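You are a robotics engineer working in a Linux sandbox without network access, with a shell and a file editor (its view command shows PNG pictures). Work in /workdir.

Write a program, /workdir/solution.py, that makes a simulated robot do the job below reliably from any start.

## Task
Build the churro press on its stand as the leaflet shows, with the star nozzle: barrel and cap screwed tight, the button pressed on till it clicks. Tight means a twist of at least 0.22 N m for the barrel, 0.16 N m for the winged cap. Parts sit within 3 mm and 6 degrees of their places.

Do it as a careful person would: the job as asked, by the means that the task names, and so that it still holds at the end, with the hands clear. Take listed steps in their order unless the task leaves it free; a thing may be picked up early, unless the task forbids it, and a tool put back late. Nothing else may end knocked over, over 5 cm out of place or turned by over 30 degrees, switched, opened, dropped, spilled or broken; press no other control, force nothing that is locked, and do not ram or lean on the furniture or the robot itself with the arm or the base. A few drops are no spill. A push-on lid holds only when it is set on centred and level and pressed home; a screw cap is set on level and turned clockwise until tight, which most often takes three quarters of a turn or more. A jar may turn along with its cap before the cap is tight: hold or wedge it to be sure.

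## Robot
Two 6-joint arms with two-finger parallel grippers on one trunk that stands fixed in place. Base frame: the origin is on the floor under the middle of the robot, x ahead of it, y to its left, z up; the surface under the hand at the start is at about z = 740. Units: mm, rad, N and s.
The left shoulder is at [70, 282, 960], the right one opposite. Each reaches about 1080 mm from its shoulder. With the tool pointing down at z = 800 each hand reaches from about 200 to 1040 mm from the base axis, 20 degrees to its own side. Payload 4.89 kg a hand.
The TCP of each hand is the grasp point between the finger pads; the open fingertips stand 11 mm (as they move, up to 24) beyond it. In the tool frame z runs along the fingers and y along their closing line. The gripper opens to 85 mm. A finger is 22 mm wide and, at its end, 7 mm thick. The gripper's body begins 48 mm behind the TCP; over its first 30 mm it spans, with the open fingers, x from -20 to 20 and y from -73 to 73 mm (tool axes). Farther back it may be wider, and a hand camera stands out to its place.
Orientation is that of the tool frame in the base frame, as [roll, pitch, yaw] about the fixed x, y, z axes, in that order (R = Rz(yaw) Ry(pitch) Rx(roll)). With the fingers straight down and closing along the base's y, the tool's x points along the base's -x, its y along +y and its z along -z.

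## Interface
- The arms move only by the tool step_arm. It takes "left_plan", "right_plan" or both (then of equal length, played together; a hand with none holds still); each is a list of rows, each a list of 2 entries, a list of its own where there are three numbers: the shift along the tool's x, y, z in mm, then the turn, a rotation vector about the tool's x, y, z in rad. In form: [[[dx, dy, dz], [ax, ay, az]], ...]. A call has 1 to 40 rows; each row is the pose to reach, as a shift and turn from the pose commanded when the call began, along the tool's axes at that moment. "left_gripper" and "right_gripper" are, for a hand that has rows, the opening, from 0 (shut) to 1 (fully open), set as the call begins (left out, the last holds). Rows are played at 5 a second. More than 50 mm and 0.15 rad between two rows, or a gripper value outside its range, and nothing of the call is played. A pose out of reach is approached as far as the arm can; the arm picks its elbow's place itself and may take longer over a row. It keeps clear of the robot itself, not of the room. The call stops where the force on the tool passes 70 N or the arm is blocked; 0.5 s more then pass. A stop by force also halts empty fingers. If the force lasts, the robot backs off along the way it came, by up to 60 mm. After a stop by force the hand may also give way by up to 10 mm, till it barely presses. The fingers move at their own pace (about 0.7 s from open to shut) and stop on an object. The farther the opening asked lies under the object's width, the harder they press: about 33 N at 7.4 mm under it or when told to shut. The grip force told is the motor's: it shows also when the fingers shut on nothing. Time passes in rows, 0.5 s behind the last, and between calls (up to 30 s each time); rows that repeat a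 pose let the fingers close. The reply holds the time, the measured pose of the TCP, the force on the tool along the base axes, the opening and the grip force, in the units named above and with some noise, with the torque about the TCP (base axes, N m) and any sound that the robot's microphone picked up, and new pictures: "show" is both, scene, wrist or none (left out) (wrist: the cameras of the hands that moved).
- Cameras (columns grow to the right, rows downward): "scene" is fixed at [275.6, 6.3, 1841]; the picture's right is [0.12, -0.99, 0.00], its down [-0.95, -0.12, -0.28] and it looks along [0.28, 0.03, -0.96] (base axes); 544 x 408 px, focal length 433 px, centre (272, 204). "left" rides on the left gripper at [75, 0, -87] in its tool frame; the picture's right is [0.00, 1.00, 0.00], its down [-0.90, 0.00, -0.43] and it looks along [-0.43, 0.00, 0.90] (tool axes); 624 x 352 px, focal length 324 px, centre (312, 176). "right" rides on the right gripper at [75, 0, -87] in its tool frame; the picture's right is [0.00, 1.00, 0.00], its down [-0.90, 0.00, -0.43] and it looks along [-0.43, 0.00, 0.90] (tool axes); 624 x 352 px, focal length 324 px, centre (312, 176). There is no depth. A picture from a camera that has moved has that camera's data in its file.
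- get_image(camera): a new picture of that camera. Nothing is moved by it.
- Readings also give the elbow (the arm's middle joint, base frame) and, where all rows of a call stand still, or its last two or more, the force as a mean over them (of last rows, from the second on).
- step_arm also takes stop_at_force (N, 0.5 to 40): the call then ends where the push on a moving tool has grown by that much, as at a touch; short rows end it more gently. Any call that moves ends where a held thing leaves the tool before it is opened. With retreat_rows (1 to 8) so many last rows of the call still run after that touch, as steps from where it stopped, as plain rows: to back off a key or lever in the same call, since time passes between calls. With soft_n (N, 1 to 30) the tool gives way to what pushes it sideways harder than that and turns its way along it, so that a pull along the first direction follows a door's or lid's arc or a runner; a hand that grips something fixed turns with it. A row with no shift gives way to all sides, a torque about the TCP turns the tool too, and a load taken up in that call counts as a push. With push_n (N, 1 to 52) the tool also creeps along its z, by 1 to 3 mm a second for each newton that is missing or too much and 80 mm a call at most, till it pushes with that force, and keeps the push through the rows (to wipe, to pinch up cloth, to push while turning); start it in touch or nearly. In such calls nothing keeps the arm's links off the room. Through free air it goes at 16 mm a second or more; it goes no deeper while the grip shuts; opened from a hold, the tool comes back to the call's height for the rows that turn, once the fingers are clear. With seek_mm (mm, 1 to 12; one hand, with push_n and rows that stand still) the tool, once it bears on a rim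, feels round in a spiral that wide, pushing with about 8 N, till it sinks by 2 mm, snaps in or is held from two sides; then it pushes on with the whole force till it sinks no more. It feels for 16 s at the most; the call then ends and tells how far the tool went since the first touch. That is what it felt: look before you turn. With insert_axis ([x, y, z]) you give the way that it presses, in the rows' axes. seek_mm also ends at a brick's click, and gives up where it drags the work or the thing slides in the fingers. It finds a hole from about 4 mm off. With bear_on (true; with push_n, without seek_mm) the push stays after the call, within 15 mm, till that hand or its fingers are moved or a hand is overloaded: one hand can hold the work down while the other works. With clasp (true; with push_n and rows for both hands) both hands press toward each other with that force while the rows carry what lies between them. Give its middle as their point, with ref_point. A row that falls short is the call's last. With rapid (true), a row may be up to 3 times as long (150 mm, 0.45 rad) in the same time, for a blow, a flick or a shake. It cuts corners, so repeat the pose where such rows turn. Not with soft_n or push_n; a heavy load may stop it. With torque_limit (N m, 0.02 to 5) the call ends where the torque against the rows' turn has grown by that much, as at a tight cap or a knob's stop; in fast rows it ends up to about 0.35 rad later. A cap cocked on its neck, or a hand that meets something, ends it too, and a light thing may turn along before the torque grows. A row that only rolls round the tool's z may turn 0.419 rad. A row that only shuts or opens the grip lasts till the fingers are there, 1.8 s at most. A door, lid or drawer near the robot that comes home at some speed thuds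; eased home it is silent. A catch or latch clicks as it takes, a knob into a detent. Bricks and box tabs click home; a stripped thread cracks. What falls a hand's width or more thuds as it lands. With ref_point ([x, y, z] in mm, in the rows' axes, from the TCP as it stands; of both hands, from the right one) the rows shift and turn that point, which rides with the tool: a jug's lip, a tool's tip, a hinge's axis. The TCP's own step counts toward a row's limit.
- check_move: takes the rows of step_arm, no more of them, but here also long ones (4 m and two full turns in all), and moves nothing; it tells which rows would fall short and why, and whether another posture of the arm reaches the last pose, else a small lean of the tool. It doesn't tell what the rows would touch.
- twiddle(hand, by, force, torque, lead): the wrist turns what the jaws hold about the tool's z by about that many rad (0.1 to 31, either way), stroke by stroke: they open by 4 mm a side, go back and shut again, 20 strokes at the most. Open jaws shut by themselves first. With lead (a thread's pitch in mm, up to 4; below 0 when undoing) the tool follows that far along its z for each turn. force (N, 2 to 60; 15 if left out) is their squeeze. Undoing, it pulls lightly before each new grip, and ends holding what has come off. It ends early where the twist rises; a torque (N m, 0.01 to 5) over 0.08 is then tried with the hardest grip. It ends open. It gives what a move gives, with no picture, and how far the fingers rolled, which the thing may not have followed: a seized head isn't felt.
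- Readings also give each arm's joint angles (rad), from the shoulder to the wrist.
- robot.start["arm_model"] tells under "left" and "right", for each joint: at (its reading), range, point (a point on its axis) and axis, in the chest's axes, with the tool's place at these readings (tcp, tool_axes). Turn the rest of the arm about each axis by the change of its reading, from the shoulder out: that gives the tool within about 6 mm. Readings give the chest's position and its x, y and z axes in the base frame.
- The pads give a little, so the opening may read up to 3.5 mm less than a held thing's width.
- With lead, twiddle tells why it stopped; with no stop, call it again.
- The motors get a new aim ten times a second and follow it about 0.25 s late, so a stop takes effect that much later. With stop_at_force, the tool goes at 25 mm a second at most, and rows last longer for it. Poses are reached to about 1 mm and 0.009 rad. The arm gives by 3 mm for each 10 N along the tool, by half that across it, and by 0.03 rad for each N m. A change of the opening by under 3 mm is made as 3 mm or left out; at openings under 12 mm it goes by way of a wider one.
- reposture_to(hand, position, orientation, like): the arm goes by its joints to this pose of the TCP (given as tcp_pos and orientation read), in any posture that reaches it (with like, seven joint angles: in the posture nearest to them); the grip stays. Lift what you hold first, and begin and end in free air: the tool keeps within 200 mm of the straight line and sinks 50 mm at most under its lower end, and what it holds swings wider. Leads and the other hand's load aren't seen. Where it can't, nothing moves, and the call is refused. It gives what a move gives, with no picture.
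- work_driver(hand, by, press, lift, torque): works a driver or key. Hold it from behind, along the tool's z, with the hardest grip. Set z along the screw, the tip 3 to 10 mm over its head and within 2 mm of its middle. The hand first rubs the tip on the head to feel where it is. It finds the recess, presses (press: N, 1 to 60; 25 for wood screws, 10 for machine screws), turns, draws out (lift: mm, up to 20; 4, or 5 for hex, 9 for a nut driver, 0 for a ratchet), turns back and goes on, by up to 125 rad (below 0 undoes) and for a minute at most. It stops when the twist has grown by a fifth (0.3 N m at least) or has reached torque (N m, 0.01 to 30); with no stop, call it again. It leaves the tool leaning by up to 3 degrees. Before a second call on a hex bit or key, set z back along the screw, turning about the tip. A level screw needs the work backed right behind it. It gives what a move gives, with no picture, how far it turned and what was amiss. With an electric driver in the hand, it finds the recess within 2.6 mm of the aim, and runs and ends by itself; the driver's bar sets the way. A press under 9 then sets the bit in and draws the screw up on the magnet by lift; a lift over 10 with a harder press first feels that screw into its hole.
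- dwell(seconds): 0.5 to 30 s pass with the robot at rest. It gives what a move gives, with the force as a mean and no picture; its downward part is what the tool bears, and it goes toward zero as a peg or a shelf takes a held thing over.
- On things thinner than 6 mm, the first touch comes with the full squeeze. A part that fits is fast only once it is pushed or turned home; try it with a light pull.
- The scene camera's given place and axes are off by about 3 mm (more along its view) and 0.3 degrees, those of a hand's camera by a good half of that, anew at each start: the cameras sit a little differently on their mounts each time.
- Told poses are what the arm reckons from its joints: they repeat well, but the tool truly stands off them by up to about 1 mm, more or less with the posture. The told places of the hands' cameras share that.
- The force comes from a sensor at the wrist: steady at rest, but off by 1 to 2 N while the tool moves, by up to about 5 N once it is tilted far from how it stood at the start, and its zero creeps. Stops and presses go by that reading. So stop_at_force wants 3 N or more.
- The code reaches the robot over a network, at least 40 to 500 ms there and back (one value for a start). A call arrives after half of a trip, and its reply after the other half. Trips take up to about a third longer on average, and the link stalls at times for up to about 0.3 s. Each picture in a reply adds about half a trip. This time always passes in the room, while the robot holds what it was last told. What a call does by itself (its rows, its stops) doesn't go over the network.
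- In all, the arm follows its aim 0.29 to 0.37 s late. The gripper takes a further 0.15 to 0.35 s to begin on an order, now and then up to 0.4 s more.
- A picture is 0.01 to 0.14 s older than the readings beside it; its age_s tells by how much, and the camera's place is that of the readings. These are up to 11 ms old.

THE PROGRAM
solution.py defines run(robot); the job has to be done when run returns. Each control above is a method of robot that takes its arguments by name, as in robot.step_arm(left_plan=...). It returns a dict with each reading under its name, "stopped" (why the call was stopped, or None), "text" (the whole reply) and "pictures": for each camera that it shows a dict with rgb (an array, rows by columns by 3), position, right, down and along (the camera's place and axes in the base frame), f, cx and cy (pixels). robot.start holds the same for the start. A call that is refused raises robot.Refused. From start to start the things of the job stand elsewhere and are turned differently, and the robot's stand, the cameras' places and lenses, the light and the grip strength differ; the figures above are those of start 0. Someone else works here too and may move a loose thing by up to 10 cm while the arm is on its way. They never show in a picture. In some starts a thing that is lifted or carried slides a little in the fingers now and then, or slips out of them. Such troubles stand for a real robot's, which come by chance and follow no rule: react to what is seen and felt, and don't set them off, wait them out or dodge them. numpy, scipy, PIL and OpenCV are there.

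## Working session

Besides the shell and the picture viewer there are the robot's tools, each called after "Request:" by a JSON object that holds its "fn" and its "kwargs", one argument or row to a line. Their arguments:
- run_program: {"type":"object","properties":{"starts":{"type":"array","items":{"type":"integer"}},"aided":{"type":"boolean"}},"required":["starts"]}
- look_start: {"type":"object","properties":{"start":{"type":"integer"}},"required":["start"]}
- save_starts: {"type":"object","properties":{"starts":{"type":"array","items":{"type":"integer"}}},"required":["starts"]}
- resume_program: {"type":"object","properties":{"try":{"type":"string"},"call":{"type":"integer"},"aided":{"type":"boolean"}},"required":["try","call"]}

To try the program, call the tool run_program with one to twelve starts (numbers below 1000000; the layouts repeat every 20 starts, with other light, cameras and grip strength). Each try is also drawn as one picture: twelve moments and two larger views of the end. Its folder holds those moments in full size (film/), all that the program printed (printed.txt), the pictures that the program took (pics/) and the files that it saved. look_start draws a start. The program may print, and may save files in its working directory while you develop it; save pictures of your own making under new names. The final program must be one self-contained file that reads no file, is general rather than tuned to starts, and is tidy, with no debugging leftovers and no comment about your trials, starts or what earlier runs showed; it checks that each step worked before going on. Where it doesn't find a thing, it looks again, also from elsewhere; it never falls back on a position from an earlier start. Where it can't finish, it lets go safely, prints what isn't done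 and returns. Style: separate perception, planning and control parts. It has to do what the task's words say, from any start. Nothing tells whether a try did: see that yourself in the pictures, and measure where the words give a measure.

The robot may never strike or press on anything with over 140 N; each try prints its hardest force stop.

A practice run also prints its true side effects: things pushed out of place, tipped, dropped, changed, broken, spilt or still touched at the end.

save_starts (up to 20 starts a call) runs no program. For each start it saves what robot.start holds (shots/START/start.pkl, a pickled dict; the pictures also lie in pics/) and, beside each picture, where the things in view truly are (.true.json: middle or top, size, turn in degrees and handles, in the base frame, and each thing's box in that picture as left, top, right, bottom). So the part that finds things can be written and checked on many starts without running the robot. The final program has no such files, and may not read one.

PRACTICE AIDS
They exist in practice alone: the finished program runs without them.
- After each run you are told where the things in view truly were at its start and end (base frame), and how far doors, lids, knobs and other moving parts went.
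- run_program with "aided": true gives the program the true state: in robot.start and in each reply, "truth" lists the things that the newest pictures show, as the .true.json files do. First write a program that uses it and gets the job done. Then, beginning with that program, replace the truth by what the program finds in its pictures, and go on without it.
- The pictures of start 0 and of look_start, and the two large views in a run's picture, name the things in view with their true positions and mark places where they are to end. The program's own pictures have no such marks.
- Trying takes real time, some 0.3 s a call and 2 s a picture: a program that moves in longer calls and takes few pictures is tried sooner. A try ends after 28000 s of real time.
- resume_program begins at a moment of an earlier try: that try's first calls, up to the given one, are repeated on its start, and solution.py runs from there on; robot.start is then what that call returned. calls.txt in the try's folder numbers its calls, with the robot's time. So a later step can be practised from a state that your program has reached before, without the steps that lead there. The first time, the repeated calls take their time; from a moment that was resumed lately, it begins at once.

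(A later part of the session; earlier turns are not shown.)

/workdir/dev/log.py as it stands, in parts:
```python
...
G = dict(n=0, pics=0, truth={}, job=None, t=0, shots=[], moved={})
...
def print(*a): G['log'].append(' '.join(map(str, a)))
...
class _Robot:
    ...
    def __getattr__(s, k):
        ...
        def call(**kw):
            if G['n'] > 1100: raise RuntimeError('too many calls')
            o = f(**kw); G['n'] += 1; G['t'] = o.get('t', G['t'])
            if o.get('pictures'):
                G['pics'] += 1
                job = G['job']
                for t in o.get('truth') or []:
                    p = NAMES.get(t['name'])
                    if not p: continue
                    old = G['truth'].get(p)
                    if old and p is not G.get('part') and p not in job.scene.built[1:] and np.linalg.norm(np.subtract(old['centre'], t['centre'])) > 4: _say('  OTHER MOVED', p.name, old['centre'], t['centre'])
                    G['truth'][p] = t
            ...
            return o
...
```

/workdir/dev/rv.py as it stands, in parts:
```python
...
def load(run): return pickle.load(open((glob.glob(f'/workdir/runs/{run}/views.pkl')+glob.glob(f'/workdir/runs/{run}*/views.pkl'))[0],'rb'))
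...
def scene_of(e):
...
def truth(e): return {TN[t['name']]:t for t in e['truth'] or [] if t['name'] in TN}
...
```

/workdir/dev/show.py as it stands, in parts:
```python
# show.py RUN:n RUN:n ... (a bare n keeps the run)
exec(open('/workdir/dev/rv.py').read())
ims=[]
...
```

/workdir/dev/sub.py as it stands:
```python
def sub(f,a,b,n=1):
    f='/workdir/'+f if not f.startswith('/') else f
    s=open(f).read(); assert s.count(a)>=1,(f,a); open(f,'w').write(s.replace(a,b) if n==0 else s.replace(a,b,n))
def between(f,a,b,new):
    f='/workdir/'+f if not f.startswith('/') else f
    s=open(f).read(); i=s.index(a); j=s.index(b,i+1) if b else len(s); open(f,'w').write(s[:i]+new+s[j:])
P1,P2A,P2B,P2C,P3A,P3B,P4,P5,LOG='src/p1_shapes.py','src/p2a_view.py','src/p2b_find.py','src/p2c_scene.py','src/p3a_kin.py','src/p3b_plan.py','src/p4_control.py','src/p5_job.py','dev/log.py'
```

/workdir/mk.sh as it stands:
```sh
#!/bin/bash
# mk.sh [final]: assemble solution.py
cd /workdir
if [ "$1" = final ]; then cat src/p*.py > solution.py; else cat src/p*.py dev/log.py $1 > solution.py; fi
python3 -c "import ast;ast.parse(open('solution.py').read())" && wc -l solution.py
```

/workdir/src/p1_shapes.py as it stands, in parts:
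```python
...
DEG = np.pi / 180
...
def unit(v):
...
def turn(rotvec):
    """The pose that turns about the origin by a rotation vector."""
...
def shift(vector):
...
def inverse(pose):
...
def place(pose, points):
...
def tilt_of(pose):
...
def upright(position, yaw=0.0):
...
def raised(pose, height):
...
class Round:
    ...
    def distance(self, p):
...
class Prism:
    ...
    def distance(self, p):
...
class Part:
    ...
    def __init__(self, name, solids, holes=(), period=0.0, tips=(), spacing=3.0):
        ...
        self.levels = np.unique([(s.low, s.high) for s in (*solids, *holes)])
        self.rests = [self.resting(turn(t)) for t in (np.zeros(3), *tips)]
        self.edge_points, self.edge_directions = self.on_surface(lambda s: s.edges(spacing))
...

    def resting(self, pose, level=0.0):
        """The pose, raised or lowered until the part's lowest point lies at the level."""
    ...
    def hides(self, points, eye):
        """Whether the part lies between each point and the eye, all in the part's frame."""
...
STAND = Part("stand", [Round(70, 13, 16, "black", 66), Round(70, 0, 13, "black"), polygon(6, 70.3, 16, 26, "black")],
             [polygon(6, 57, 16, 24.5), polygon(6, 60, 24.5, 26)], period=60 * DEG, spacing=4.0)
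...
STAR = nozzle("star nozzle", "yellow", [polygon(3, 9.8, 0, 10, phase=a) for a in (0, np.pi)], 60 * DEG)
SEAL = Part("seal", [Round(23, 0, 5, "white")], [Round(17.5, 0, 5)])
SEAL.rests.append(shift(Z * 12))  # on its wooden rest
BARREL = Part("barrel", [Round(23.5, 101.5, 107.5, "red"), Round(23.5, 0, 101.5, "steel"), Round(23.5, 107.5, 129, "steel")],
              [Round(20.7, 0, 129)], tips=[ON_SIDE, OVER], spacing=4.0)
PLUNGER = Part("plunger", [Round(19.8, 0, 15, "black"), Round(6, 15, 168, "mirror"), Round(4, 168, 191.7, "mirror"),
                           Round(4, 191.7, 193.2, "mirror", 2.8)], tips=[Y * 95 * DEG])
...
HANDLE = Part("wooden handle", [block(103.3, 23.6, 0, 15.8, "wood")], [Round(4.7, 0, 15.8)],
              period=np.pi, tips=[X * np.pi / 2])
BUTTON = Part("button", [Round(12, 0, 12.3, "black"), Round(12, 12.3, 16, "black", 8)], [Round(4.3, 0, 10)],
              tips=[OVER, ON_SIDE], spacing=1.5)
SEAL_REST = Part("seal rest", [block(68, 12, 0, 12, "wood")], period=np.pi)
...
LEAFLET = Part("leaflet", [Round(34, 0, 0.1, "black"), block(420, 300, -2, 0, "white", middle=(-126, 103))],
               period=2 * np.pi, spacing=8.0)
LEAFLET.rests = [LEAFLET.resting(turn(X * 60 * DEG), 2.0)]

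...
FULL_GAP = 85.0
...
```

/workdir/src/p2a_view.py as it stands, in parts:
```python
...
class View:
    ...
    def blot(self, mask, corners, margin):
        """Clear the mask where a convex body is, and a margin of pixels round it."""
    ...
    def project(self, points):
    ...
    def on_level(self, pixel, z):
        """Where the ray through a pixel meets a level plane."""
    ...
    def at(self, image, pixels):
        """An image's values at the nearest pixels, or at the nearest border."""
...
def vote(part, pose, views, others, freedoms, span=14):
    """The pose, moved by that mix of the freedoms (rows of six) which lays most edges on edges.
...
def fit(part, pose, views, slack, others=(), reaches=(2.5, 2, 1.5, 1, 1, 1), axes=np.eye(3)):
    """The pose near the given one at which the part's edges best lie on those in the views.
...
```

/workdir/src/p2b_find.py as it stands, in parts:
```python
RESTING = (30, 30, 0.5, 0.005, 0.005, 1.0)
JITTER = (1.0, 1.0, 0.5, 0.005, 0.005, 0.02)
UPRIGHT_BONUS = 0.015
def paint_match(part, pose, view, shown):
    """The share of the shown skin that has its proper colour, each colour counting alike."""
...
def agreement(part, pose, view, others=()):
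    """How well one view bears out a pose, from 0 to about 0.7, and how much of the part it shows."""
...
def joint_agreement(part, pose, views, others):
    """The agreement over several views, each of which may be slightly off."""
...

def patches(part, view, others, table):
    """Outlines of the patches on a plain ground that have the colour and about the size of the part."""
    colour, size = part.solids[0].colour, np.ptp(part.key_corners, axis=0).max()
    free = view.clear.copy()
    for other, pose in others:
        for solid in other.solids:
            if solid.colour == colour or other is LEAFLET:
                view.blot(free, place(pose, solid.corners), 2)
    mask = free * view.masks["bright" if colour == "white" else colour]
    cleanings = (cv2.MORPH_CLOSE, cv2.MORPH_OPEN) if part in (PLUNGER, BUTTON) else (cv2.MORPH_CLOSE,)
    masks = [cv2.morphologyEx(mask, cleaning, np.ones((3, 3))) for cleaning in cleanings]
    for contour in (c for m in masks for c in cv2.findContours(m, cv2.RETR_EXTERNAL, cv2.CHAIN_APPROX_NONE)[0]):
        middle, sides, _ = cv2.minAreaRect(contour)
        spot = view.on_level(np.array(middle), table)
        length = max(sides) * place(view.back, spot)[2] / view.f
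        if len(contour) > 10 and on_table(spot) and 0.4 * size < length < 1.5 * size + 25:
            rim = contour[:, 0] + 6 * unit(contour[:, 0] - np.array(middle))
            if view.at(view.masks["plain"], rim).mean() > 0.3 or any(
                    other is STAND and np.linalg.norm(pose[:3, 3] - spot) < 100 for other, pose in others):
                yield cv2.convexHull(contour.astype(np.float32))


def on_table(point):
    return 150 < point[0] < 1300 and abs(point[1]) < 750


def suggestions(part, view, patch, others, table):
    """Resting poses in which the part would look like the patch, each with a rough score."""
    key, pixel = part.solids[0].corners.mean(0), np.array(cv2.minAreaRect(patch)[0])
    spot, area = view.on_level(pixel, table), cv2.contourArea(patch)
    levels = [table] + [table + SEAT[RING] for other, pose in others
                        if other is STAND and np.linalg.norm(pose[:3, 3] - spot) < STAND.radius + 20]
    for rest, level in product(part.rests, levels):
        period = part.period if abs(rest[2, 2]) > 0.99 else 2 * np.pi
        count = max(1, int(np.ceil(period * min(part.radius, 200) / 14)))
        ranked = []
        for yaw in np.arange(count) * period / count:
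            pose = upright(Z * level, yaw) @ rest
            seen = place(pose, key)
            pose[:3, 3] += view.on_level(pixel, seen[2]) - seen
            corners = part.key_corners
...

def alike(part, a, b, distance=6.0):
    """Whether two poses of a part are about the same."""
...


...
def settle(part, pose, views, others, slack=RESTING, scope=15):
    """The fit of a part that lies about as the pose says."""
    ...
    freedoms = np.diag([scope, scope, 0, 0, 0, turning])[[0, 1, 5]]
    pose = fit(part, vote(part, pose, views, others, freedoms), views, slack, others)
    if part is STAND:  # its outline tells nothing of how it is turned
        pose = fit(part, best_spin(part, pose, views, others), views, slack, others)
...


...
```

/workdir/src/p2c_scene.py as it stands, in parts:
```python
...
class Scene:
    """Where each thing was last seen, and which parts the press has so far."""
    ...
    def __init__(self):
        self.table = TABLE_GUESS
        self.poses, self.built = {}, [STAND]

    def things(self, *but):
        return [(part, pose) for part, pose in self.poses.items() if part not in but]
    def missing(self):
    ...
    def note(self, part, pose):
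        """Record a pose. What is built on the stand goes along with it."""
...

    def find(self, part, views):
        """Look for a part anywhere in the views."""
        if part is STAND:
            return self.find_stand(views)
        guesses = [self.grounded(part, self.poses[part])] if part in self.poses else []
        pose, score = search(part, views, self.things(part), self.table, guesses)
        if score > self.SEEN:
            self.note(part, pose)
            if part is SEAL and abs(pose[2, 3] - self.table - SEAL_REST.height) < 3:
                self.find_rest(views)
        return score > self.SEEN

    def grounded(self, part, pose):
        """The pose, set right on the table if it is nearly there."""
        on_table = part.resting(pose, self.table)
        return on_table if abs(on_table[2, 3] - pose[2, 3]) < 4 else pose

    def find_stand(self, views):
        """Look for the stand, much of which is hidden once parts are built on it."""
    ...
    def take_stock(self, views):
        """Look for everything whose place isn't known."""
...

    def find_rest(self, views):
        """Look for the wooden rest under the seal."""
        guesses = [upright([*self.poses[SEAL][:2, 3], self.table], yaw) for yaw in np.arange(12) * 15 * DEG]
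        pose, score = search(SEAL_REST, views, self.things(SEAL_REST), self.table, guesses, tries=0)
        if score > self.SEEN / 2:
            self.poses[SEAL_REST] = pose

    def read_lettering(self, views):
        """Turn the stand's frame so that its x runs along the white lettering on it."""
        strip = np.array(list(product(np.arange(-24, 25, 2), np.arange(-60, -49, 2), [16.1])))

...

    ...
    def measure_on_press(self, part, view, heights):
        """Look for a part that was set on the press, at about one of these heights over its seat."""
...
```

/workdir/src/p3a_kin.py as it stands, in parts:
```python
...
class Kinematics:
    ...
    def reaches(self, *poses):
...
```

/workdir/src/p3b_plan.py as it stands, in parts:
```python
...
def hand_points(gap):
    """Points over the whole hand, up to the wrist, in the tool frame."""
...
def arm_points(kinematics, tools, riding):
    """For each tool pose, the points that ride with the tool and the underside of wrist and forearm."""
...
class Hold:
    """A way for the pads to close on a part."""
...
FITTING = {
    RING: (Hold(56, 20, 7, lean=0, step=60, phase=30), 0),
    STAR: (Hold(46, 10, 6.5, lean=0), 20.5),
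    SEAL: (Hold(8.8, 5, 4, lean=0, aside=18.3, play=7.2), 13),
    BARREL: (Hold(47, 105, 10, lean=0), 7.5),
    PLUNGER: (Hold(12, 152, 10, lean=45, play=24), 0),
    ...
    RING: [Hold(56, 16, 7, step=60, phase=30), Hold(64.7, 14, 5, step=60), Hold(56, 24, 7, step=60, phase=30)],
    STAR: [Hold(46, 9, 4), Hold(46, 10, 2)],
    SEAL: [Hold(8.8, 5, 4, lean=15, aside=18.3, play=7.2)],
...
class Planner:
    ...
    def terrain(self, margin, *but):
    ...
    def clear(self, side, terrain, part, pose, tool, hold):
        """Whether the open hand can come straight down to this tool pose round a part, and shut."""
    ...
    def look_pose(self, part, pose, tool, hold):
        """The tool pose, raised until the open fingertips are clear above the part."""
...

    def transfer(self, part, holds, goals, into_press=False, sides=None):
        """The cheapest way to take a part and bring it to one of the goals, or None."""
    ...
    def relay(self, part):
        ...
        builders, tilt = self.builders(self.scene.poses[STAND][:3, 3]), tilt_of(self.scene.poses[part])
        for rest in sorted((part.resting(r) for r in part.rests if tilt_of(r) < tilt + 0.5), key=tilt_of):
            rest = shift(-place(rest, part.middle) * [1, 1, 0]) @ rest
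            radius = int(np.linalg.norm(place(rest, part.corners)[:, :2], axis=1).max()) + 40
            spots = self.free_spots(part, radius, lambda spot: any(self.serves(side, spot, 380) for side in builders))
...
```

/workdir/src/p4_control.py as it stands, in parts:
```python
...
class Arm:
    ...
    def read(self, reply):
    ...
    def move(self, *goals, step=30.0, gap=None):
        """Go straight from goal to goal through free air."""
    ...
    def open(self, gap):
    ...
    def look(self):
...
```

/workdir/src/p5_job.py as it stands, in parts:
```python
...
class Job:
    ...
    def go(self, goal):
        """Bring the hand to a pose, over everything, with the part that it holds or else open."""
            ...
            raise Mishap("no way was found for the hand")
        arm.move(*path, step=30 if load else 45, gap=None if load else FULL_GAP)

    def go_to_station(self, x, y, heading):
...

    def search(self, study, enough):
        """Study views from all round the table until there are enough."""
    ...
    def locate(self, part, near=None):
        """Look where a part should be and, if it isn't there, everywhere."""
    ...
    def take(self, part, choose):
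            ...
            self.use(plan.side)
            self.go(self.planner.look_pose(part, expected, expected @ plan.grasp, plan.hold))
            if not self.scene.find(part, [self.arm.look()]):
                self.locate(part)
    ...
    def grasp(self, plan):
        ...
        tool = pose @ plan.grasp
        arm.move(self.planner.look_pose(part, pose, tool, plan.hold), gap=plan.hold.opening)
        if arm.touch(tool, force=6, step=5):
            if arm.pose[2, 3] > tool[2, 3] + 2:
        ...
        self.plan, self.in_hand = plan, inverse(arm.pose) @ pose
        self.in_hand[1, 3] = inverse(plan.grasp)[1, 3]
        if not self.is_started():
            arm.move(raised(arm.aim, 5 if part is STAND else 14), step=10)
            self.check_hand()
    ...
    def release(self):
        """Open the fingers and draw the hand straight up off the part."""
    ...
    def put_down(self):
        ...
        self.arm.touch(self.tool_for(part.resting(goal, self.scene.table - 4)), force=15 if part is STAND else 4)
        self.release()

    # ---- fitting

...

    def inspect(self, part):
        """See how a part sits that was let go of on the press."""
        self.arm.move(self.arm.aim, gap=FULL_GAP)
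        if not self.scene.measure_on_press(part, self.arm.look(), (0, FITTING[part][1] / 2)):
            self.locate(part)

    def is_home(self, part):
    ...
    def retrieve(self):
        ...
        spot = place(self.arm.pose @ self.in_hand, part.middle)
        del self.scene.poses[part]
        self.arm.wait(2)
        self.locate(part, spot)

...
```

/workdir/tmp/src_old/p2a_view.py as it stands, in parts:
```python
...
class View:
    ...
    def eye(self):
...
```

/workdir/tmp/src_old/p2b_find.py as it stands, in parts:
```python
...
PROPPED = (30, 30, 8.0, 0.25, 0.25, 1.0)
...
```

View /workdir/tmp/a.png

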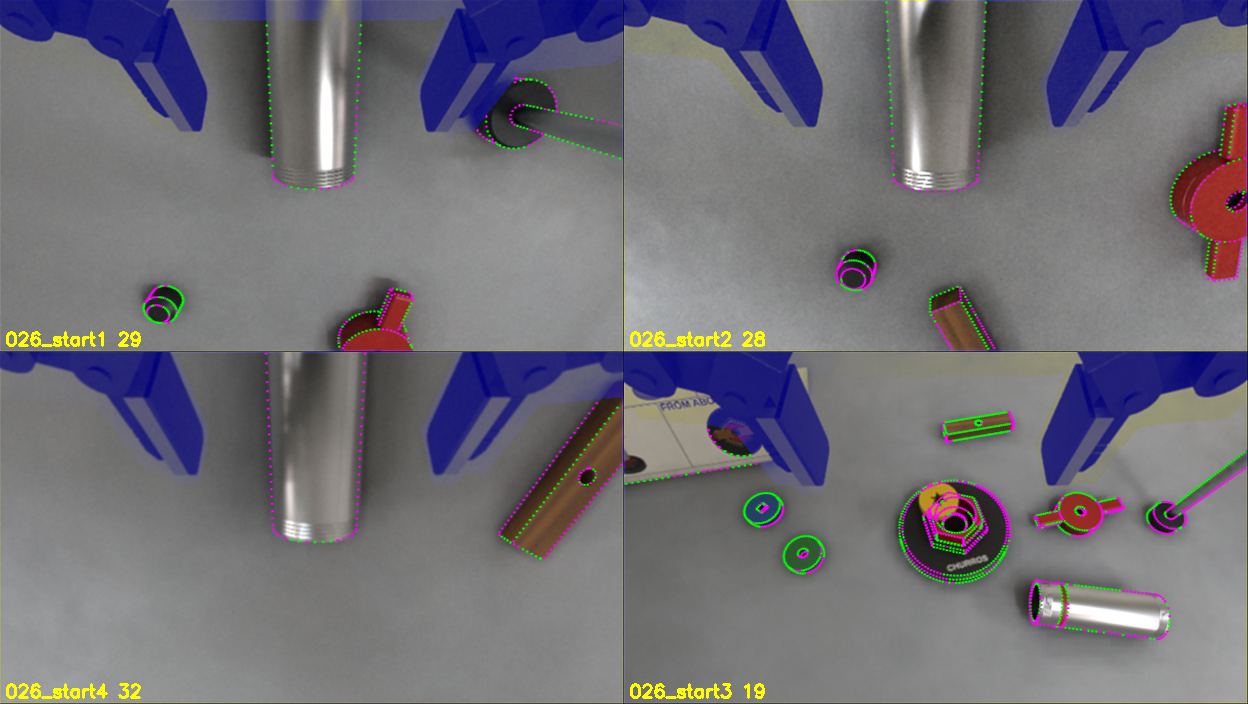

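```bash
cd /workdir && python3 - <<'E'
exec(open('/workdir/dev/sub.py').read())
sub(P1,'SEAL.rests.append(shift(Z * 12))  # on its wooden rest\n','')
sub(P2B,'''JITTER =''','''PROPPED = (30, 30, 10, 0.3, 0.3, 1.0)
JITTER =''')
between(P2B,'def patches(','def alike(','''def patches(part, view, others, table):
    """Outlines of the patches on a plain ground or on the press that have the part's colour and size."""
    colour, size = part.solids[0].colour, np.ptp(part.key_corners, axis=0).max()
    free = view.clear.copy()
    for other, pose in others:
        for solid in other.solids:
            if solid.colour == colour or other is LEAFLET:
                view.blot(free, place(pose, solid.corners), 2)
    mask = free * view.masks["bright" if colour == "white" else colour]
    cleanings = (cv2.MORPH_CLOSE, cv2.MORPH_OPEN) if part in (PLUNGER, BUTTON) else (cv2.MORPH_CLOSE,)
    masks = [cv2.morphologyEx(mask, cleaning, np.ones((3, 3))) for cleaning in cleanings]
    for contour in (c for m in masks for c in cv2.findContours(m, cv2.RETR_EXTERNAL, cv2.CHAIN_APPROX_NONE)[0]):
        middle, sides, _ = cv2.minAreaRect(contour)
        if len(contour) > 10 and on_table(view.on_level(np.array(middle), table)):
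            levels = floors(part, view, np.array(middle), others, table)
            lengths = [max(sides) * place(view.back, view.on_level(np.array(middle), z))[2] / view.f for z in levels]
            rim = contour[:, 0] + 6 * unit(contour[:, 0] - np.array(middle))
            if (0.4 * size < max(lengths) and min(lengths) < 1.5 * size + 25
                    and (len(levels) > 1 or view.at(view.masks["plain"], rim).mean() > 0.3)):
                yield cv2.convexHull(contour.astype(np.float32)), levels


def on_table(point):
    return 150 < point[0] < 1300 and abs(point[1]) < 750


def floors(part, view, pixel, others, table):
    """The heights at which a part that shows at a pixel could rest: on the table or on a thing."""
    levels = [table]
    for other, pose in others:
        for solid in other.solids if other not in (LEAFLET, PLUNGER) else ():
            top = place(pose, solid.corners)[:, 2].max()
            near = solid.distance(place(inverse(pose), view.on_level(pixel, top))) < part.radius
            if near and top < view.eye[2] - 60 and min(abs(top - level) for level in levels) > 4:
                levels.append(top)
    return levels


def suggestions(part, view, patch, levels, leans):
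    """Poses in which the part would look like the patch, each with a rough score."""
    key, pixel, area = part.solids[0].corners.mean(0), np.array(cv2.minAreaRect(patch)[0]), cv2.contourArea(patch)
    for rest, level, lean in product(part.rests, levels, leans):
        period = part.period if abs(rest[2, 2]) > 0.99 else 2 * np.pi
        count = max(1, int(np.ceil(period * min(part.radius, 200) / 14)))
        ranked = []
        for yaw in np.arange(count) * period / count:
            pose = part.resting(lean @ turn(Z * yaw) @ rest, level)
            seen = place(pose, key)
            pose[:3, 3] += view.on_level(pixel, seen[2]) - seen
            corners = part.key_corners
            if part is BARREL:
                corners = corners[~part.hides(corners, place(inverse(pose), view.eye))]
            if len(corners) < 3 or (part is LEAFLET and pose[0, 2] > -0.5):
                continue
            hull = view.hull(place(pose, corners))
            own, miss = cv2.contourArea(hull), pixel - cv2.minAreaRect(hull)[0]
            if not 0.25 * own < area < 2.5 * own:
                continue
            pose[:3, 3] += view.on_level(pixel + miss, seen[2]) - view.on_level(pixel, seen[2])
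            hull += miss.astype(np.float32)
            common = cv2.intersectConvexConvex(hull, patch)[0]
            shown = view.at(view.clear, view.project(place(pose, part.skin))) > 0
            ranked.append((common / (own + area - common) * paint_match(part, pose, view, shown), pose))
        yield from sorted(ranked, key=lambda pair: -pair[0])[:1 if count < 12 else 4]


def plausibility(part, pose, others, table):
    """1 for a pose that touches the table or a thing; less for one that floats or cuts into them."""
    points, middle = place(pose, np.vstack([part.corners, part.skin])), place(pose, part.middle)
    gaps = [other.distance(place(inverse(where), points)).min() for other, where in others
            if np.linalg.norm(place(where, other.middle) - middle) < part.radius + other.radius]
    return 1 / (1 + (min([points[:, 2].min() - table, *gaps]) / 6) ** 2)


''')
between(P2B,'def search(',None,'''def search(part, views, others, table, guesses=(), tries=12, least=0.15, propped=False):
    """The pose of a part that the views bear out best, and its agreement.

    The part is taken to rest on something level or, if it may be `propped`, to lean any way.
    """
    slack, leans = RESTING, [np.eye(4)]
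    if propped:
        slack = PROPPED
        leans += [turn(place(turn(Z * k * np.pi / 4), X * tilt * DEG)) for tilt in (20, 42) for k in range(8)]
    leads = [(score * plausibility(part, pose, others, table) ** 0.3, pose, view)
             for view in views for patch, levels in patches(part, view, others, table)
             for score, pose in suggestions(part, view, patch, levels, leans) if score > 0.25]
    poses, tried = [settle(part, guess, views, others, slack) for guess in guesses], []
    for _, pose, view in sorted(leads, key=lambda lead: -lead[0]):
        if len(tried) < tries and not any(alike(part, pose, p) for p in tried):
            tried.append(pose)
            pose = settle(part, pose, [view], others, slack)
            if agreement(part, pose, view, others)[0] > least and not any(alike(part, pose, p, 2) for p in poses):
                poses.append(fit(part, pose, views, slack, others, (4, 3, 2, 1.5)) if len(views) > 1 else pose)

    def merit(pair):
        return pair[1] * plausibility(part, pair[0], others, table) + UPRIGHT_BONUS * pair[0][2, 2]

    return max(((pose, joint_agreement(part, pose, views, others)) for pose in poses), key=merit, default=(None, 0.0))
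''')
sub(P2B,'''    pose = fit(part, vote(part, pose, views, others, freedoms), views, slack, others)
''','''    pose = vote(part, pose, views, others, freedoms)
    if slack is PROPPED:
        pose = fit(part, pose, views, slack, others, (4, 4, 3, 3))
    pose = fit(part, pose, views, slack, others)
''')
sub(P1,'LEAFLET.rests = [LEAFLET.resting(turn(X * 60 * DEG), 2.0)]','LEAFLET.rests = [turn(X * 60 * DEG)]')
sub(P1,'self.rests = [self.resting(turn(t)) for t in (np.zeros(3), *tips)]','self.rests = [turn(t) for t in (np.zeros(3), *tips)]')
between(P2C,'    def find(self','    def grounded(','''    def find(self, part, views):
        """Look for a part anywhere in the views."""
        if part is STAND:
            return self.find_stand(views)
        others, guesses = self.things(part), [self.grounded(part, self.poses[part])] if part in self.poses else []
        pose, score = search(part, views, others, self.table, guesses)
        if part in self.fallen:
            leaning = search(part, views, others, self.table, guesses, tries=24, propped=True)
            pose, score = leaning if leaning[1] > score + 0.05 else (pose, score)
        if score < self.SEEN:
            return False
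        self.note(part, pose)
        if part is SEAL and SEAL_REST not in self.poses and self.find_rest(views):
            self.find(SEAL, views)
        return True

''')
between(P2C,'    def find_rest(','    def read_lettering(','''    def find_rest(self, views):
        """Look for the wooden rest under the seal."""
        guesses = [upright([*self.poses[SEAL][:2, 3], self.table], yaw) for yaw in np.arange(12) * 15 * DEG]
        pose, score = search(SEAL_REST, views, self.things(SEAL), self.table, guesses, tries=0)
        if score > self.SEEN / 2:
            self.poses[SEAL_REST] = pose
        return SEAL_REST in self.poses

''')
sub(P2C,'''        self.poses, self.built = {}, [STAND]
''','''        self.poses, self.built = {}, [STAND]
        self.fallen = set()  # the parts that may lie any way
''')
sub(P3B,'STAR: (Hold(46, 10, 6.5, lean=0), 20.5)','STAR: (Hold(46, 10, 8.7, lean=0), 22.7)')
sub(P3B,'STAR: [Hold(46, 9, 4), Hold(46, 10, 2)]','STAR: [Hold(46, 9, 7), Hold(46, 9, 4), Hold(46, 10, 2)]')
sub(P3B,'''    def transfer(self''','''    def viewpoint(self, side, part, pose, tool, hold):
        """A pose back along the tool's axis from a grasp, where the hand can open wide and see the part."""
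        kinematics, above = self.kinematics[side], self.look_pose(part, pose, tool, hold)
        back = tool @ shift(Z * (above[2, 3] - tool[2, 3]) / tool[2, 2])
        for spot in (back, above):
            headroom = self.terrain(6).headroom(arm_points(kinematics, spot[None], hand_points(round(FULL_GAP))))[0]
            spot = raised(spot, max(0, 8 - headroom))
            if kinematics.reaches(spot):
                break
        return spot

    def transfer(self''')
sub(P3B,'''            rest = shift(-place(rest, part.middle) * [1, 1, 0]) @ rest
''','''            rest = part.resting(shift(-place(rest, part.middle)) @ rest)
''')
sub(P3B,'sorted((part.resting(r) for r in part.rests if tilt_of(r) < tilt + 0.5), key=tilt_of)','sorted((rest for rest in part.rests if tilt_of(rest) < tilt + 0.5), key=tilt_of)')
sub(P5,'''        arm.move(*path, step=30 if load else 45, gap=None if load else FULL_GAP)
''','''        if not load and arm.gap < FULL_GAP - 3:
            arm.move(path[0], step=45)
        arm.move(*path, step=30 if load else 45, gap=None if load else FULL_GAP)
''')
sub(P5,'''            self.go(self.planner.look_pose(part, expected, expected @ plan.grasp, plan.hold))
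''','''            self.go(self.planner.viewpoint(plan.side, part, expected, expected @ plan.grasp, plan.hold))
''')
sub(P5,'''        arm.move(self.planner.look_pose(part, pose, tool, plan.hold), gap=plan.hold.opening)
''','''        above = self.planner.look_pose(part, pose, tool, plan.hold)
        arm.open(plan.hold.opening)
        arm.move(raised(above, max(0, arm.aim[2, 3] - above[2, 3])), above)
''')
sub(P5,'''        self.in_hand[1, 3] = inverse(plan.grasp)[1, 3]
''','''        self.in_hand[1, 3] = inverse(plan.grasp)[1, 3]
        self.scene.fallen.discard(part)
''')
sub(P5,'''        self.arm.move(self.arm.aim, gap=FULL_GAP)
        if not self.scene.measure_on_press(part, self.arm.look(), (0, FITTING[part][1] / 2)):
            self.locate(part)
''','''        arm, scene = self.arm, self.scene
        arm.move(self.planner.viewpoint(arm.side, part, scene.poses[part], raised(arm.aim, -1), FITTING[part][0]))
        arm.open(FULL_GAP)
        if not scene.measure_on_press(part, arm.look(), (0, FITTING[part][1] / 2)):
            scene.fallen.add(part)
            self.locate(part)
''')
sub(P5,'''        del self.scene.poses[part]
''','''        del self.scene.poses[part]
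        self.scene.fallen.add(part)
''')
sub(P3B,'''        back = tool @ shift(Z * (above[2, 3] - tool[2, 3]) / tool[2, 2])
''','''        back = tool @ shift(Z * (above[2, 3] - tool[2, 3]) / tool[2, 2])
''')
sub(P5,'''        self.release()
        self.inspect(part)
''','''        tool = self.arm.aim
        self.release()
        self.inspect(part, tool)
''')
sub(P5,'''    def inspect(self, part):
        """See how a part sits that was let go of on the press."""''','''    def inspect(self, part, tool):
        """See how a part sits that the tool has let go of on the press."""''')
sub(P5,'scene.poses[part], raised(arm.aim, -1), FITTING','scene.poses[part], tool, FITTING')
sub(LOG,"if G['n'] > 1100","if G['n'] > 700")
E
cat > dev/t9.py <<'E'
exec(open('/workdir/dev/rv.py').read())
for run,n,part in (('026_start3',19,STAR),('026_start3',20,STAR),('026_start1',21,SEAL),('026_start5',21,SEAL),('021',19,STAR),('020',77,HANDLE)):
    V=load(run); v,T,e=view(V,n); s=scene_of(e); s.poses.pop(part,None); s.fallen.add(part); t=truth(e)[part]; t0=time.time()
    r=s.find(part,[v]); p=s.poses.get(part)
    print(run,n,r,r and (place(p,part.middle)-t['centre'],round(np.degrees(tilt_of(p))),t['tilt'],round(agreement(part,p,v,s.things(part))[0],2)),round(time.time()-t0,1))
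for run in ('026_start%d'%k for k in range(1,7)):
    V=load(run); ns=sorted(V)[:6]; vs=[view(V,n)[0] for n in ns]; tr={}
    for n in ns: tr.update(truth(V[n]))
    s=Scene(); t0=time.time(); s.take_stock(vs)
    print(run,[p.name for p in s.missing()],SEAL_REST in s.poses,[(p.name,place(q,p.middle)-tr[p]['centre']) for p,q in s.poses.items() if p in tr and np.linalg.norm(place(q,p.middle)-tr[p]['centre'])>3],round(time.time()-t0,1))
E
python3 dev/t9.py
```

```text
026_start3 19 True (array([-1.21,  0.39,  1.05]), 0, 0, np.float64(0.66)) 2.1
026_start3 20 True (array([-1.21,  0.37,  1.09]), 0, 0, np.float64(0.6)) 2.0
026_start1 21 True (array([ 1.23,  0.14, -3.08]), 0, 0, np.float64(0.6)) 0.8
026_start5 21 True (array([ 1.8 , -0.52, -3.9 ]), 1, 0, np.float64(0.6)) 0.9
021 19 True (array([ 1.75, -2.17, -2.07]), 1, 180, np.float64(0.62)) 1.3
020 77 True (array([ 0.74, -4.63, -0.19]), 90, 90, np.float64(0.56)) 1.0
026_start1 [] True [] 9.0
026_start2 [] True [] 7.5
026_start3 [] True [] 7.3
026_start4 [] True [] 7.7
026_start5 [] True [('seal rest', array([13.07,  3.7 ,  0.21]))] 9.6
026_start6 [] True [('seal rest', array([-8.57,  5.87,  0.01]))] 6.6
```

```bash
cd /workdir && ./mk.sh && wc -l src/*.py solution.py && cat src/p5_job.py
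```

```text
1802 solution.py
   341 src/p1_shapes.py
   196 src/p2a_view.py
   162 src/p2b_find.py
   160 src/p2c_scene.py
    77 src/p3a_kin.py
   314 src/p3b_plan.py
   121 src/p4_control.py
   345 src/p5_job.py
  1802 solution.py
  3518 total


# ======================================================================================
# The job
# ======================================================================================

# How far each thread turns, and the twist to give it: safely over the 0.22 and 0.16 N m asked for.
THREADS = {BARREL: (15.8, 0.36), CAP: (12.5, 0.28)}
PAST_SHOULDER = 26.0  # at this height over its seat, the cap has the plunger's thick rod in its hole
CLICK_FORCE = 20.0


class Failure(Exception):
    """The job can't be finished."""


class Job:
    """Takes the parts one by one, and sees that each is home before it goes on."""
    STEPS = 30  # the most that are spent on one part
    # Where the left hand looks from, as x, y and heading in degrees; the right one mirrors it.
    PARKING = (330, 400, 0)
    STATIONS = [(350, 200, 0), (560, 200, 0), (770, 200, 0)]
    MORE_STATIONS = [(700, 430, -90), (430, 450, -90), (520, 200, -150), (450, 200, 90), (700, 200, 90)]

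    def __init__(self, robot):
        self.arms = {side: Arm(robot, side) for side in ("left", "right")}
        self.scene = Scene()
        self.planner = Planner(self.scene, {side: arm.kinematics for side, arm in self.arms.items()})
        self.arm = self.arms["right"]  # the one at work; the other is parked
        self.plan = self.in_hand = None  # while a part is held
        self.fastened = set()

    # ---- getting about

    def go(self, goal):
        """Bring the hand to a pose, over everything, with the part that it holds or else open."""
        arm, load = self.arm, self.plan and (self.plan.part, self.in_hand)
        path = self.planner.route(arm.side, arm.aim, goal, arm.gap if load else FULL_GAP, load)
        if path is None:
            raise Mishap("no way was found for the hand")
        if not load and arm.gap < FULL_GAP - 3:
            arm.move(path[0], step=45)
        arm.move(*path, step=30 if load else 45, gap=None if load else FULL_GAP)

    def go_to_station(self, x, y, heading):
        sign = 1 if self.arm.side == "left" else -1
        self.go(self.planner.station(x, sign * y, sign * heading * DEG))

    def use(self, side):
        if side != self.arm.side:
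            self.go_to_station(*self.PARKING)
            self.arm = self.arms[side]

    # ---- looking

    def survey(self):
        """Calibrate both cameras and find everything on the table."""
        views = []
        for side in self.arms:
            self.use(side)
            for station in (self.STATIONS[0], *self.MORE_STATIONS):
                self.go_to_station(*station)
                if self.arm.calibrate():
                    break
            for station in self.STATIONS:
                self.go_to_station(*station)
                views.append(self.arm.look())
        self.scene.take_stock(views)
        self.search(lambda view: self.scene.take_stock([view]), lambda: not self.scene.missing())

    def search(self, study, enough):
        """Study views from all round the table until there are enough."""
        sides = sorted(self.arms, key=lambda side: side != self.arm.side)
        for stations, side in product((self.STATIONS, self.MORE_STATIONS), sides):
            for station in stations:
                if enough():
                    return
                self.use(side)
                self.go_to_station(*station)
                study(self.arm.look())

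    def locate(self, part, near=None):
        """Look where a part should be and, if it isn't there, everywhere."""
        found = []
        if near is None and part in self.scene.poses:
            near = place(self.scene.poses[part], part.middle)
        if near is not None:
            self.go(self.planner.lookout(self.arm.side, near))
            found.append(self.scene.find(part, [self.arm.look()]))
        self.search(lambda view: found.append(self.scene.find(part, [view])), lambda: any(found))
        if not any(found):
            raise Failure(f"the {part.name} is nowhere to be seen")

    def check_hand(self):
        """Look whether the held part has slid in the fingers. Returns the view."""
        part, view = self.plan.part, self.arm.look()
        in_hand = measure_in_hand(part, self.in_hand, view, self.scene.things(part))
        if in_hand is not None:
            self.in_hand = in_hand
        elif self.plan.into_press:
            raise Mishap("it doesn't lie in the fingers as it should")
        self.scene.poses[part] = view.tool @ self.in_hand
        return view

    # ---- taking and putting down

    def take(self, part, choose):
        """Pick a part up, for the transfer that `choose` plans from where it lies."""
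        plan = choose()
        self.use(plan.side if plan else self.planner.nearest_arm(self.scene.poses[part][:3, 3]))
        self.locate(part)
        for _ in range(4):
            plan, expected = choose(), self.scene.poses[part]
            if plan is None:
                raise Mishap("no way was found to take it")
            self.use(plan.side)
            self.go(self.planner.viewpoint(plan.side, part, expected, expected @ plan.grasp, plan.hold))
            if not self.scene.find(part, [self.arm.look()]):
                self.locate(part)
            elif alike(part, expected, self.scene.poses[part]):
                return self.grasp(plan)
        raise Mishap("it doesn't lie still")

    def grasp(self, plan):
        arm, part, pose = self.arm, plan.part, self.scene.poses[plan.part]
        tool = pose @ plan.grasp
        above = self.planner.look_pose(part, pose, tool, plan.hold)
        arm.open(plan.hold.opening)
        arm.move(raised(above, max(0, arm.aim[2, 3] - above[2, 3])), above)
        if arm.touch(tool, force=6, step=5):
            if arm.pose[2, 3] > tool[2, 3] + 2:
                raise Mishap("the fingers met something on their way down")
            arm.move(raised(tool, arm.pose[2, 3] + 0.5 - tool[2, 3]))
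        arm.shut(plan.hold.width)
        self.plan, self.in_hand = plan, inverse(arm.pose) @ pose
        self.in_hand[1, 3] = inverse(plan.grasp)[1, 3]
        self.scene.fallen.discard(part)
        if not self.is_started():
            arm.move(raised(arm.aim, 5 if part is STAND else 14), step=10)
            self.check_hand()

    def tool_for(self, pose):
        return pose @ inverse(self.in_hand)

    def release(self):
        """Open the fingers and draw the hand straight up off the part."""
        arm, part, hold, pose = self.arm, self.plan.part, self.plan.hold, self.arm.pose @ self.in_hand
        self.scene.poses[part], self.plan = pose, None
        arm.open(hold.opening)
        arm.move(self.planner.look_pose(part, pose, arm.aim, hold), step=15)

    def put_down(self):
        part, goal = self.plan.part, self.plan.goal
        self.go(self.tool_for(raised(goal, 10)))
        self.check_hand()
        self.arm.move(self.tool_for(raised(goal, 5)))
        self.arm.touch(self.tool_for(part.resting(goal, self.scene.table - 4)), force=15 if part is STAND else 4)
        self.release()

    # ---- fitting

    def over_seat(self, height, on=None):
        """The tool pose that holds the part so high over its seat, turned to end as it should."""
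        part = self.plan.part
        seat = self.scene.seat(part, on) @ turn(Z * THREADS.get(part, [0])[0])
        return self.tool_for(raised(like(seat, self.plan.goal, part.period if part in KEYED else 0), height))

    def over_press(self, clearance):
        """The tool pose that holds the part so far above the topmost thing that it has to pass."""
        part = self.plan.part
        return self.over_seat(self.scene.top() + clearance - self.scene.seat(part)[2, 3], PLUNGER if part is CAP else None)

    def line_up(self):
        """Bring the held part right over the press, measuring both from close by."""
        self.go(self.planner.beside(self.arm.kinematics, self.over_press(Planner.HOVER)))
        if not self.scene.measure_press(self.check_hand()):
            self.go(self.planner.lookout(self.arm.side, self.scene.poses[STAND][:3, 3]))
            self.scene.find(STAND, [self.check_hand()])
            raise Mishap("the press isn't where it was")
        self.arm.move(self.over_press(Planner.HOVER), self.over_press(10), step=15)
        self.check_hand()
        self.arm.move(self.over_press(5))

    def height(self):
        """Of the held part over its seat."""
        return (self.arm.pose @ self.in_hand)[2, 3] - self.scene.seat(self.plan.part)[2, 3]

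    def sink(self, height, beyond):
        """Let the held part down to a height, or a little beyond, feeling for the opening at a rim."""
        for attempt in range(2):
            if attempt:
                self.arm.push(8, seek=3)
            met = self.arm.touch(raised(self.arm.aim, height - beyond - self.height()))
            if self.height() < height + 3.5 and (met or not beyond):
                return
        raise Mishap("it doesn't go in")

    def lower(self):
        """Let the held part down into the press until it bears, or the fingers do."""
        part, entry = self.plan.part, FITTING[self.plan.part][1]
        if part in (STAR, SEAL):
            entry = self.height() + self.scene.top() - place(self.arm.pose, Z * fingertip(self.arm.gap))[2]
        if part is CAP:
            self.sink(PAST_SHOULDER, 0)
            self.arm.move(self.over_seat(PAST_SHOULDER - 5))
        self.sink(entry, 8)

    def is_started(self):
        """Whether the held part sits on the start of its thread or catch, or deeper."""
        part = self.plan.part
        return part in (*THREADS, BUTTON) and self.scene.sits(part, self.arm.pose @ self.in_hand, FITTING[part][1] + 2.5)

    def set_in(self):
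        """Lower the held part into the press, fasten it if it needs that, let go and look."""
        part = self.plan.part
        if not self.is_started():
            self.line_up()
            self.lower()
        if part in THREADS:
            self.screw_tight()
        if part is BUTTON:
            self.click()
        tool = self.arm.aim
        self.release()
        self.inspect(part, tool)

    def screw_tight(self):
        """Turn stroke by stroke, slowly near the end, until the hand at rest feels the twist."""
        arm, part = self.arm, self.plan.part
        axis, (whole, tight) = self.scene.seat(part)[:3, 3], THREADS[part]
        start, zero, turned, stopped = self.height(), arm.steady_twisting(), 0.0, False
        while (twist := arm.twisting - zero) < tight:
            if turned > 2 * np.pi and start - self.height() < 1.2:
                arm.move(raised(arm.aim, 20), step=5)
                raise Mishap("its thread doesn't take")
            if turned > whole + 2 * np.pi:
                raise Failure(f"the {part.name} turns without getting tight")
            room, left = self.planner.room_to_turn(arm.side, part, arm.aim, -1), whole - turned
            if room < 10 * DEG:
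                self.regrip(axis)
            elif stopped or twist > 0.09:
                turned += arm.screw(axis, 0.015, 0.02)
            else:
                angle, step = (left - 0.4, 0.14) if left > 0.5 else (0.6, 0.015)
                turned += arm.screw(axis, min(angle, room), step, push_n=4, torque_limit=0.15)
            stopped = arm.reply["stopped"]
        self.fastened.add(part)

    def regrip(self, axis):
        """Let go, turn the hand back as far as there is room, and take hold again."""
        arm, part, hold, pose = self.arm, self.plan.part, self.plan.hold, self.arm.pose @ self.in_hand
        arm.open(hold.opening)
        arm.move(raised(arm.aim, 14 if part is CAP else 1))
        room = self.planner.room_to_turn(arm.side, part, arm.aim, 1)
        back = (room + 0.01) // (hold.step * DEG) * hold.step * DEG
        if not back:
            raise Mishap("there is no room to turn it")
        arm.screw(axis, -back, 0.14)
        z = max((pose @ self.plan.grasp)[2, 3], self.scene.top() - PALM + 4)
        arm.move(upright([*axis[:2], z], yaw_of(arm.aim) + np.pi) @ turn(Y * np.pi), step=8)
        arm.shut(hold.width)
        self.in_hand = inverse(arm.pose) @ upright([*axis[:2], pose[2, 3]], yaw_of(pose))

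    def click(self):
        for force in (CLICK_FORCE, 1.6 * CLICK_FORCE):
            self.arm.heard = ""
            self.arm.push(force)
            if "snap" in self.arm.heard or "click" in self.arm.heard:
                self.fastened.add(BUTTON)
                return

    def inspect(self, part, tool):
        """See how a part sits that the tool has let go of on the press."""
        arm, scene = self.arm, self.scene
        arm.move(self.planner.viewpoint(arm.side, part, scene.poses[part], tool, FITTING[part][0]))
        arm.open(FULL_GAP)
        if not scene.measure_on_press(part, arm.look(), (0, FITTING[part][1] / 2)):
            scene.fallen.add(part)
            self.locate(part)

    def is_home(self, part):
        return self.scene.sits(part, self.scene.poses[part], 2.5) and (part in self.fastened or part not in (*THREADS, BUTTON))

    # ---- the whole

    def work(self, part, done, choose):
        """Take and place a part, and recover from mishaps, until it is as it should be."""
        for _ in range(self.STEPS):
            try:
                if self.plan and not self.arm.held_width:
                    self.retrieve()
                elif self.plan and self.plan.mishaps > 3:
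                    self.plan = self.planner.way_out(self.plan, self.in_hand)
                elif self.plan:
                    (self.set_in if self.plan.into_press else self.put_down)()
                elif part not in self.scene.poses:
                    self.locate(part)
                elif done():
                    return
                else:
                    self.take(part, choose)
            except Mishap as mishap:
                print(f"{part.name}: {mishap}")
                if self.plan:
                    self.plan.mishaps += 1
        raise Failure(f"the {part.name} couldn't be put in place")

    def retrieve(self):
        """Look for the part that has left the fingers."""
        part, self.plan = self.plan.part, None
        spot = place(self.arm.pose @ self.in_hand, part.middle)
        del self.scene.poses[part]
        self.scene.fallen.add(part)
        self.arm.wait(2)
        self.locate(part, spot)

    def build(self):
        scene, planner = self.scene, self.planner
        self.survey()
        self.work(STAND, lambda: planner.builders(scene.poses[STAND][:3, 3]), planner.stand_move)
        for part in PRESS[1:]:
            self.work(part, lambda: self.is_home(part), lambda: planner.fitting(part) or planner.relay(part))
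            scene.built.append(part)
        self.go_to_station(*self.PARKING)

    def let_go(self):
        """Put down what is held, and bring the hand clear, as far as that can be done."""
        with suppress(Mishap):
            if self.plan and self.arm.held_width and not self.is_started():
                self.plan = self.planner.way_out(self.plan, self.in_hand)
                self.put_down()
        with suppress(Mishap):
            if self.plan:
                self.release()
            self.go_to_station(*self.PARKING)


def run(robot):
    job = Job(robot)
    try:
        job.build()
        print("The churro press is built.")
    except (Failure, Mishap) as trouble:
        print(f"Stopped, because {trouble}. Not done:", ", ".join(p.name for p in PRESS if p not in job.scene.built))
        job.let_go()
```

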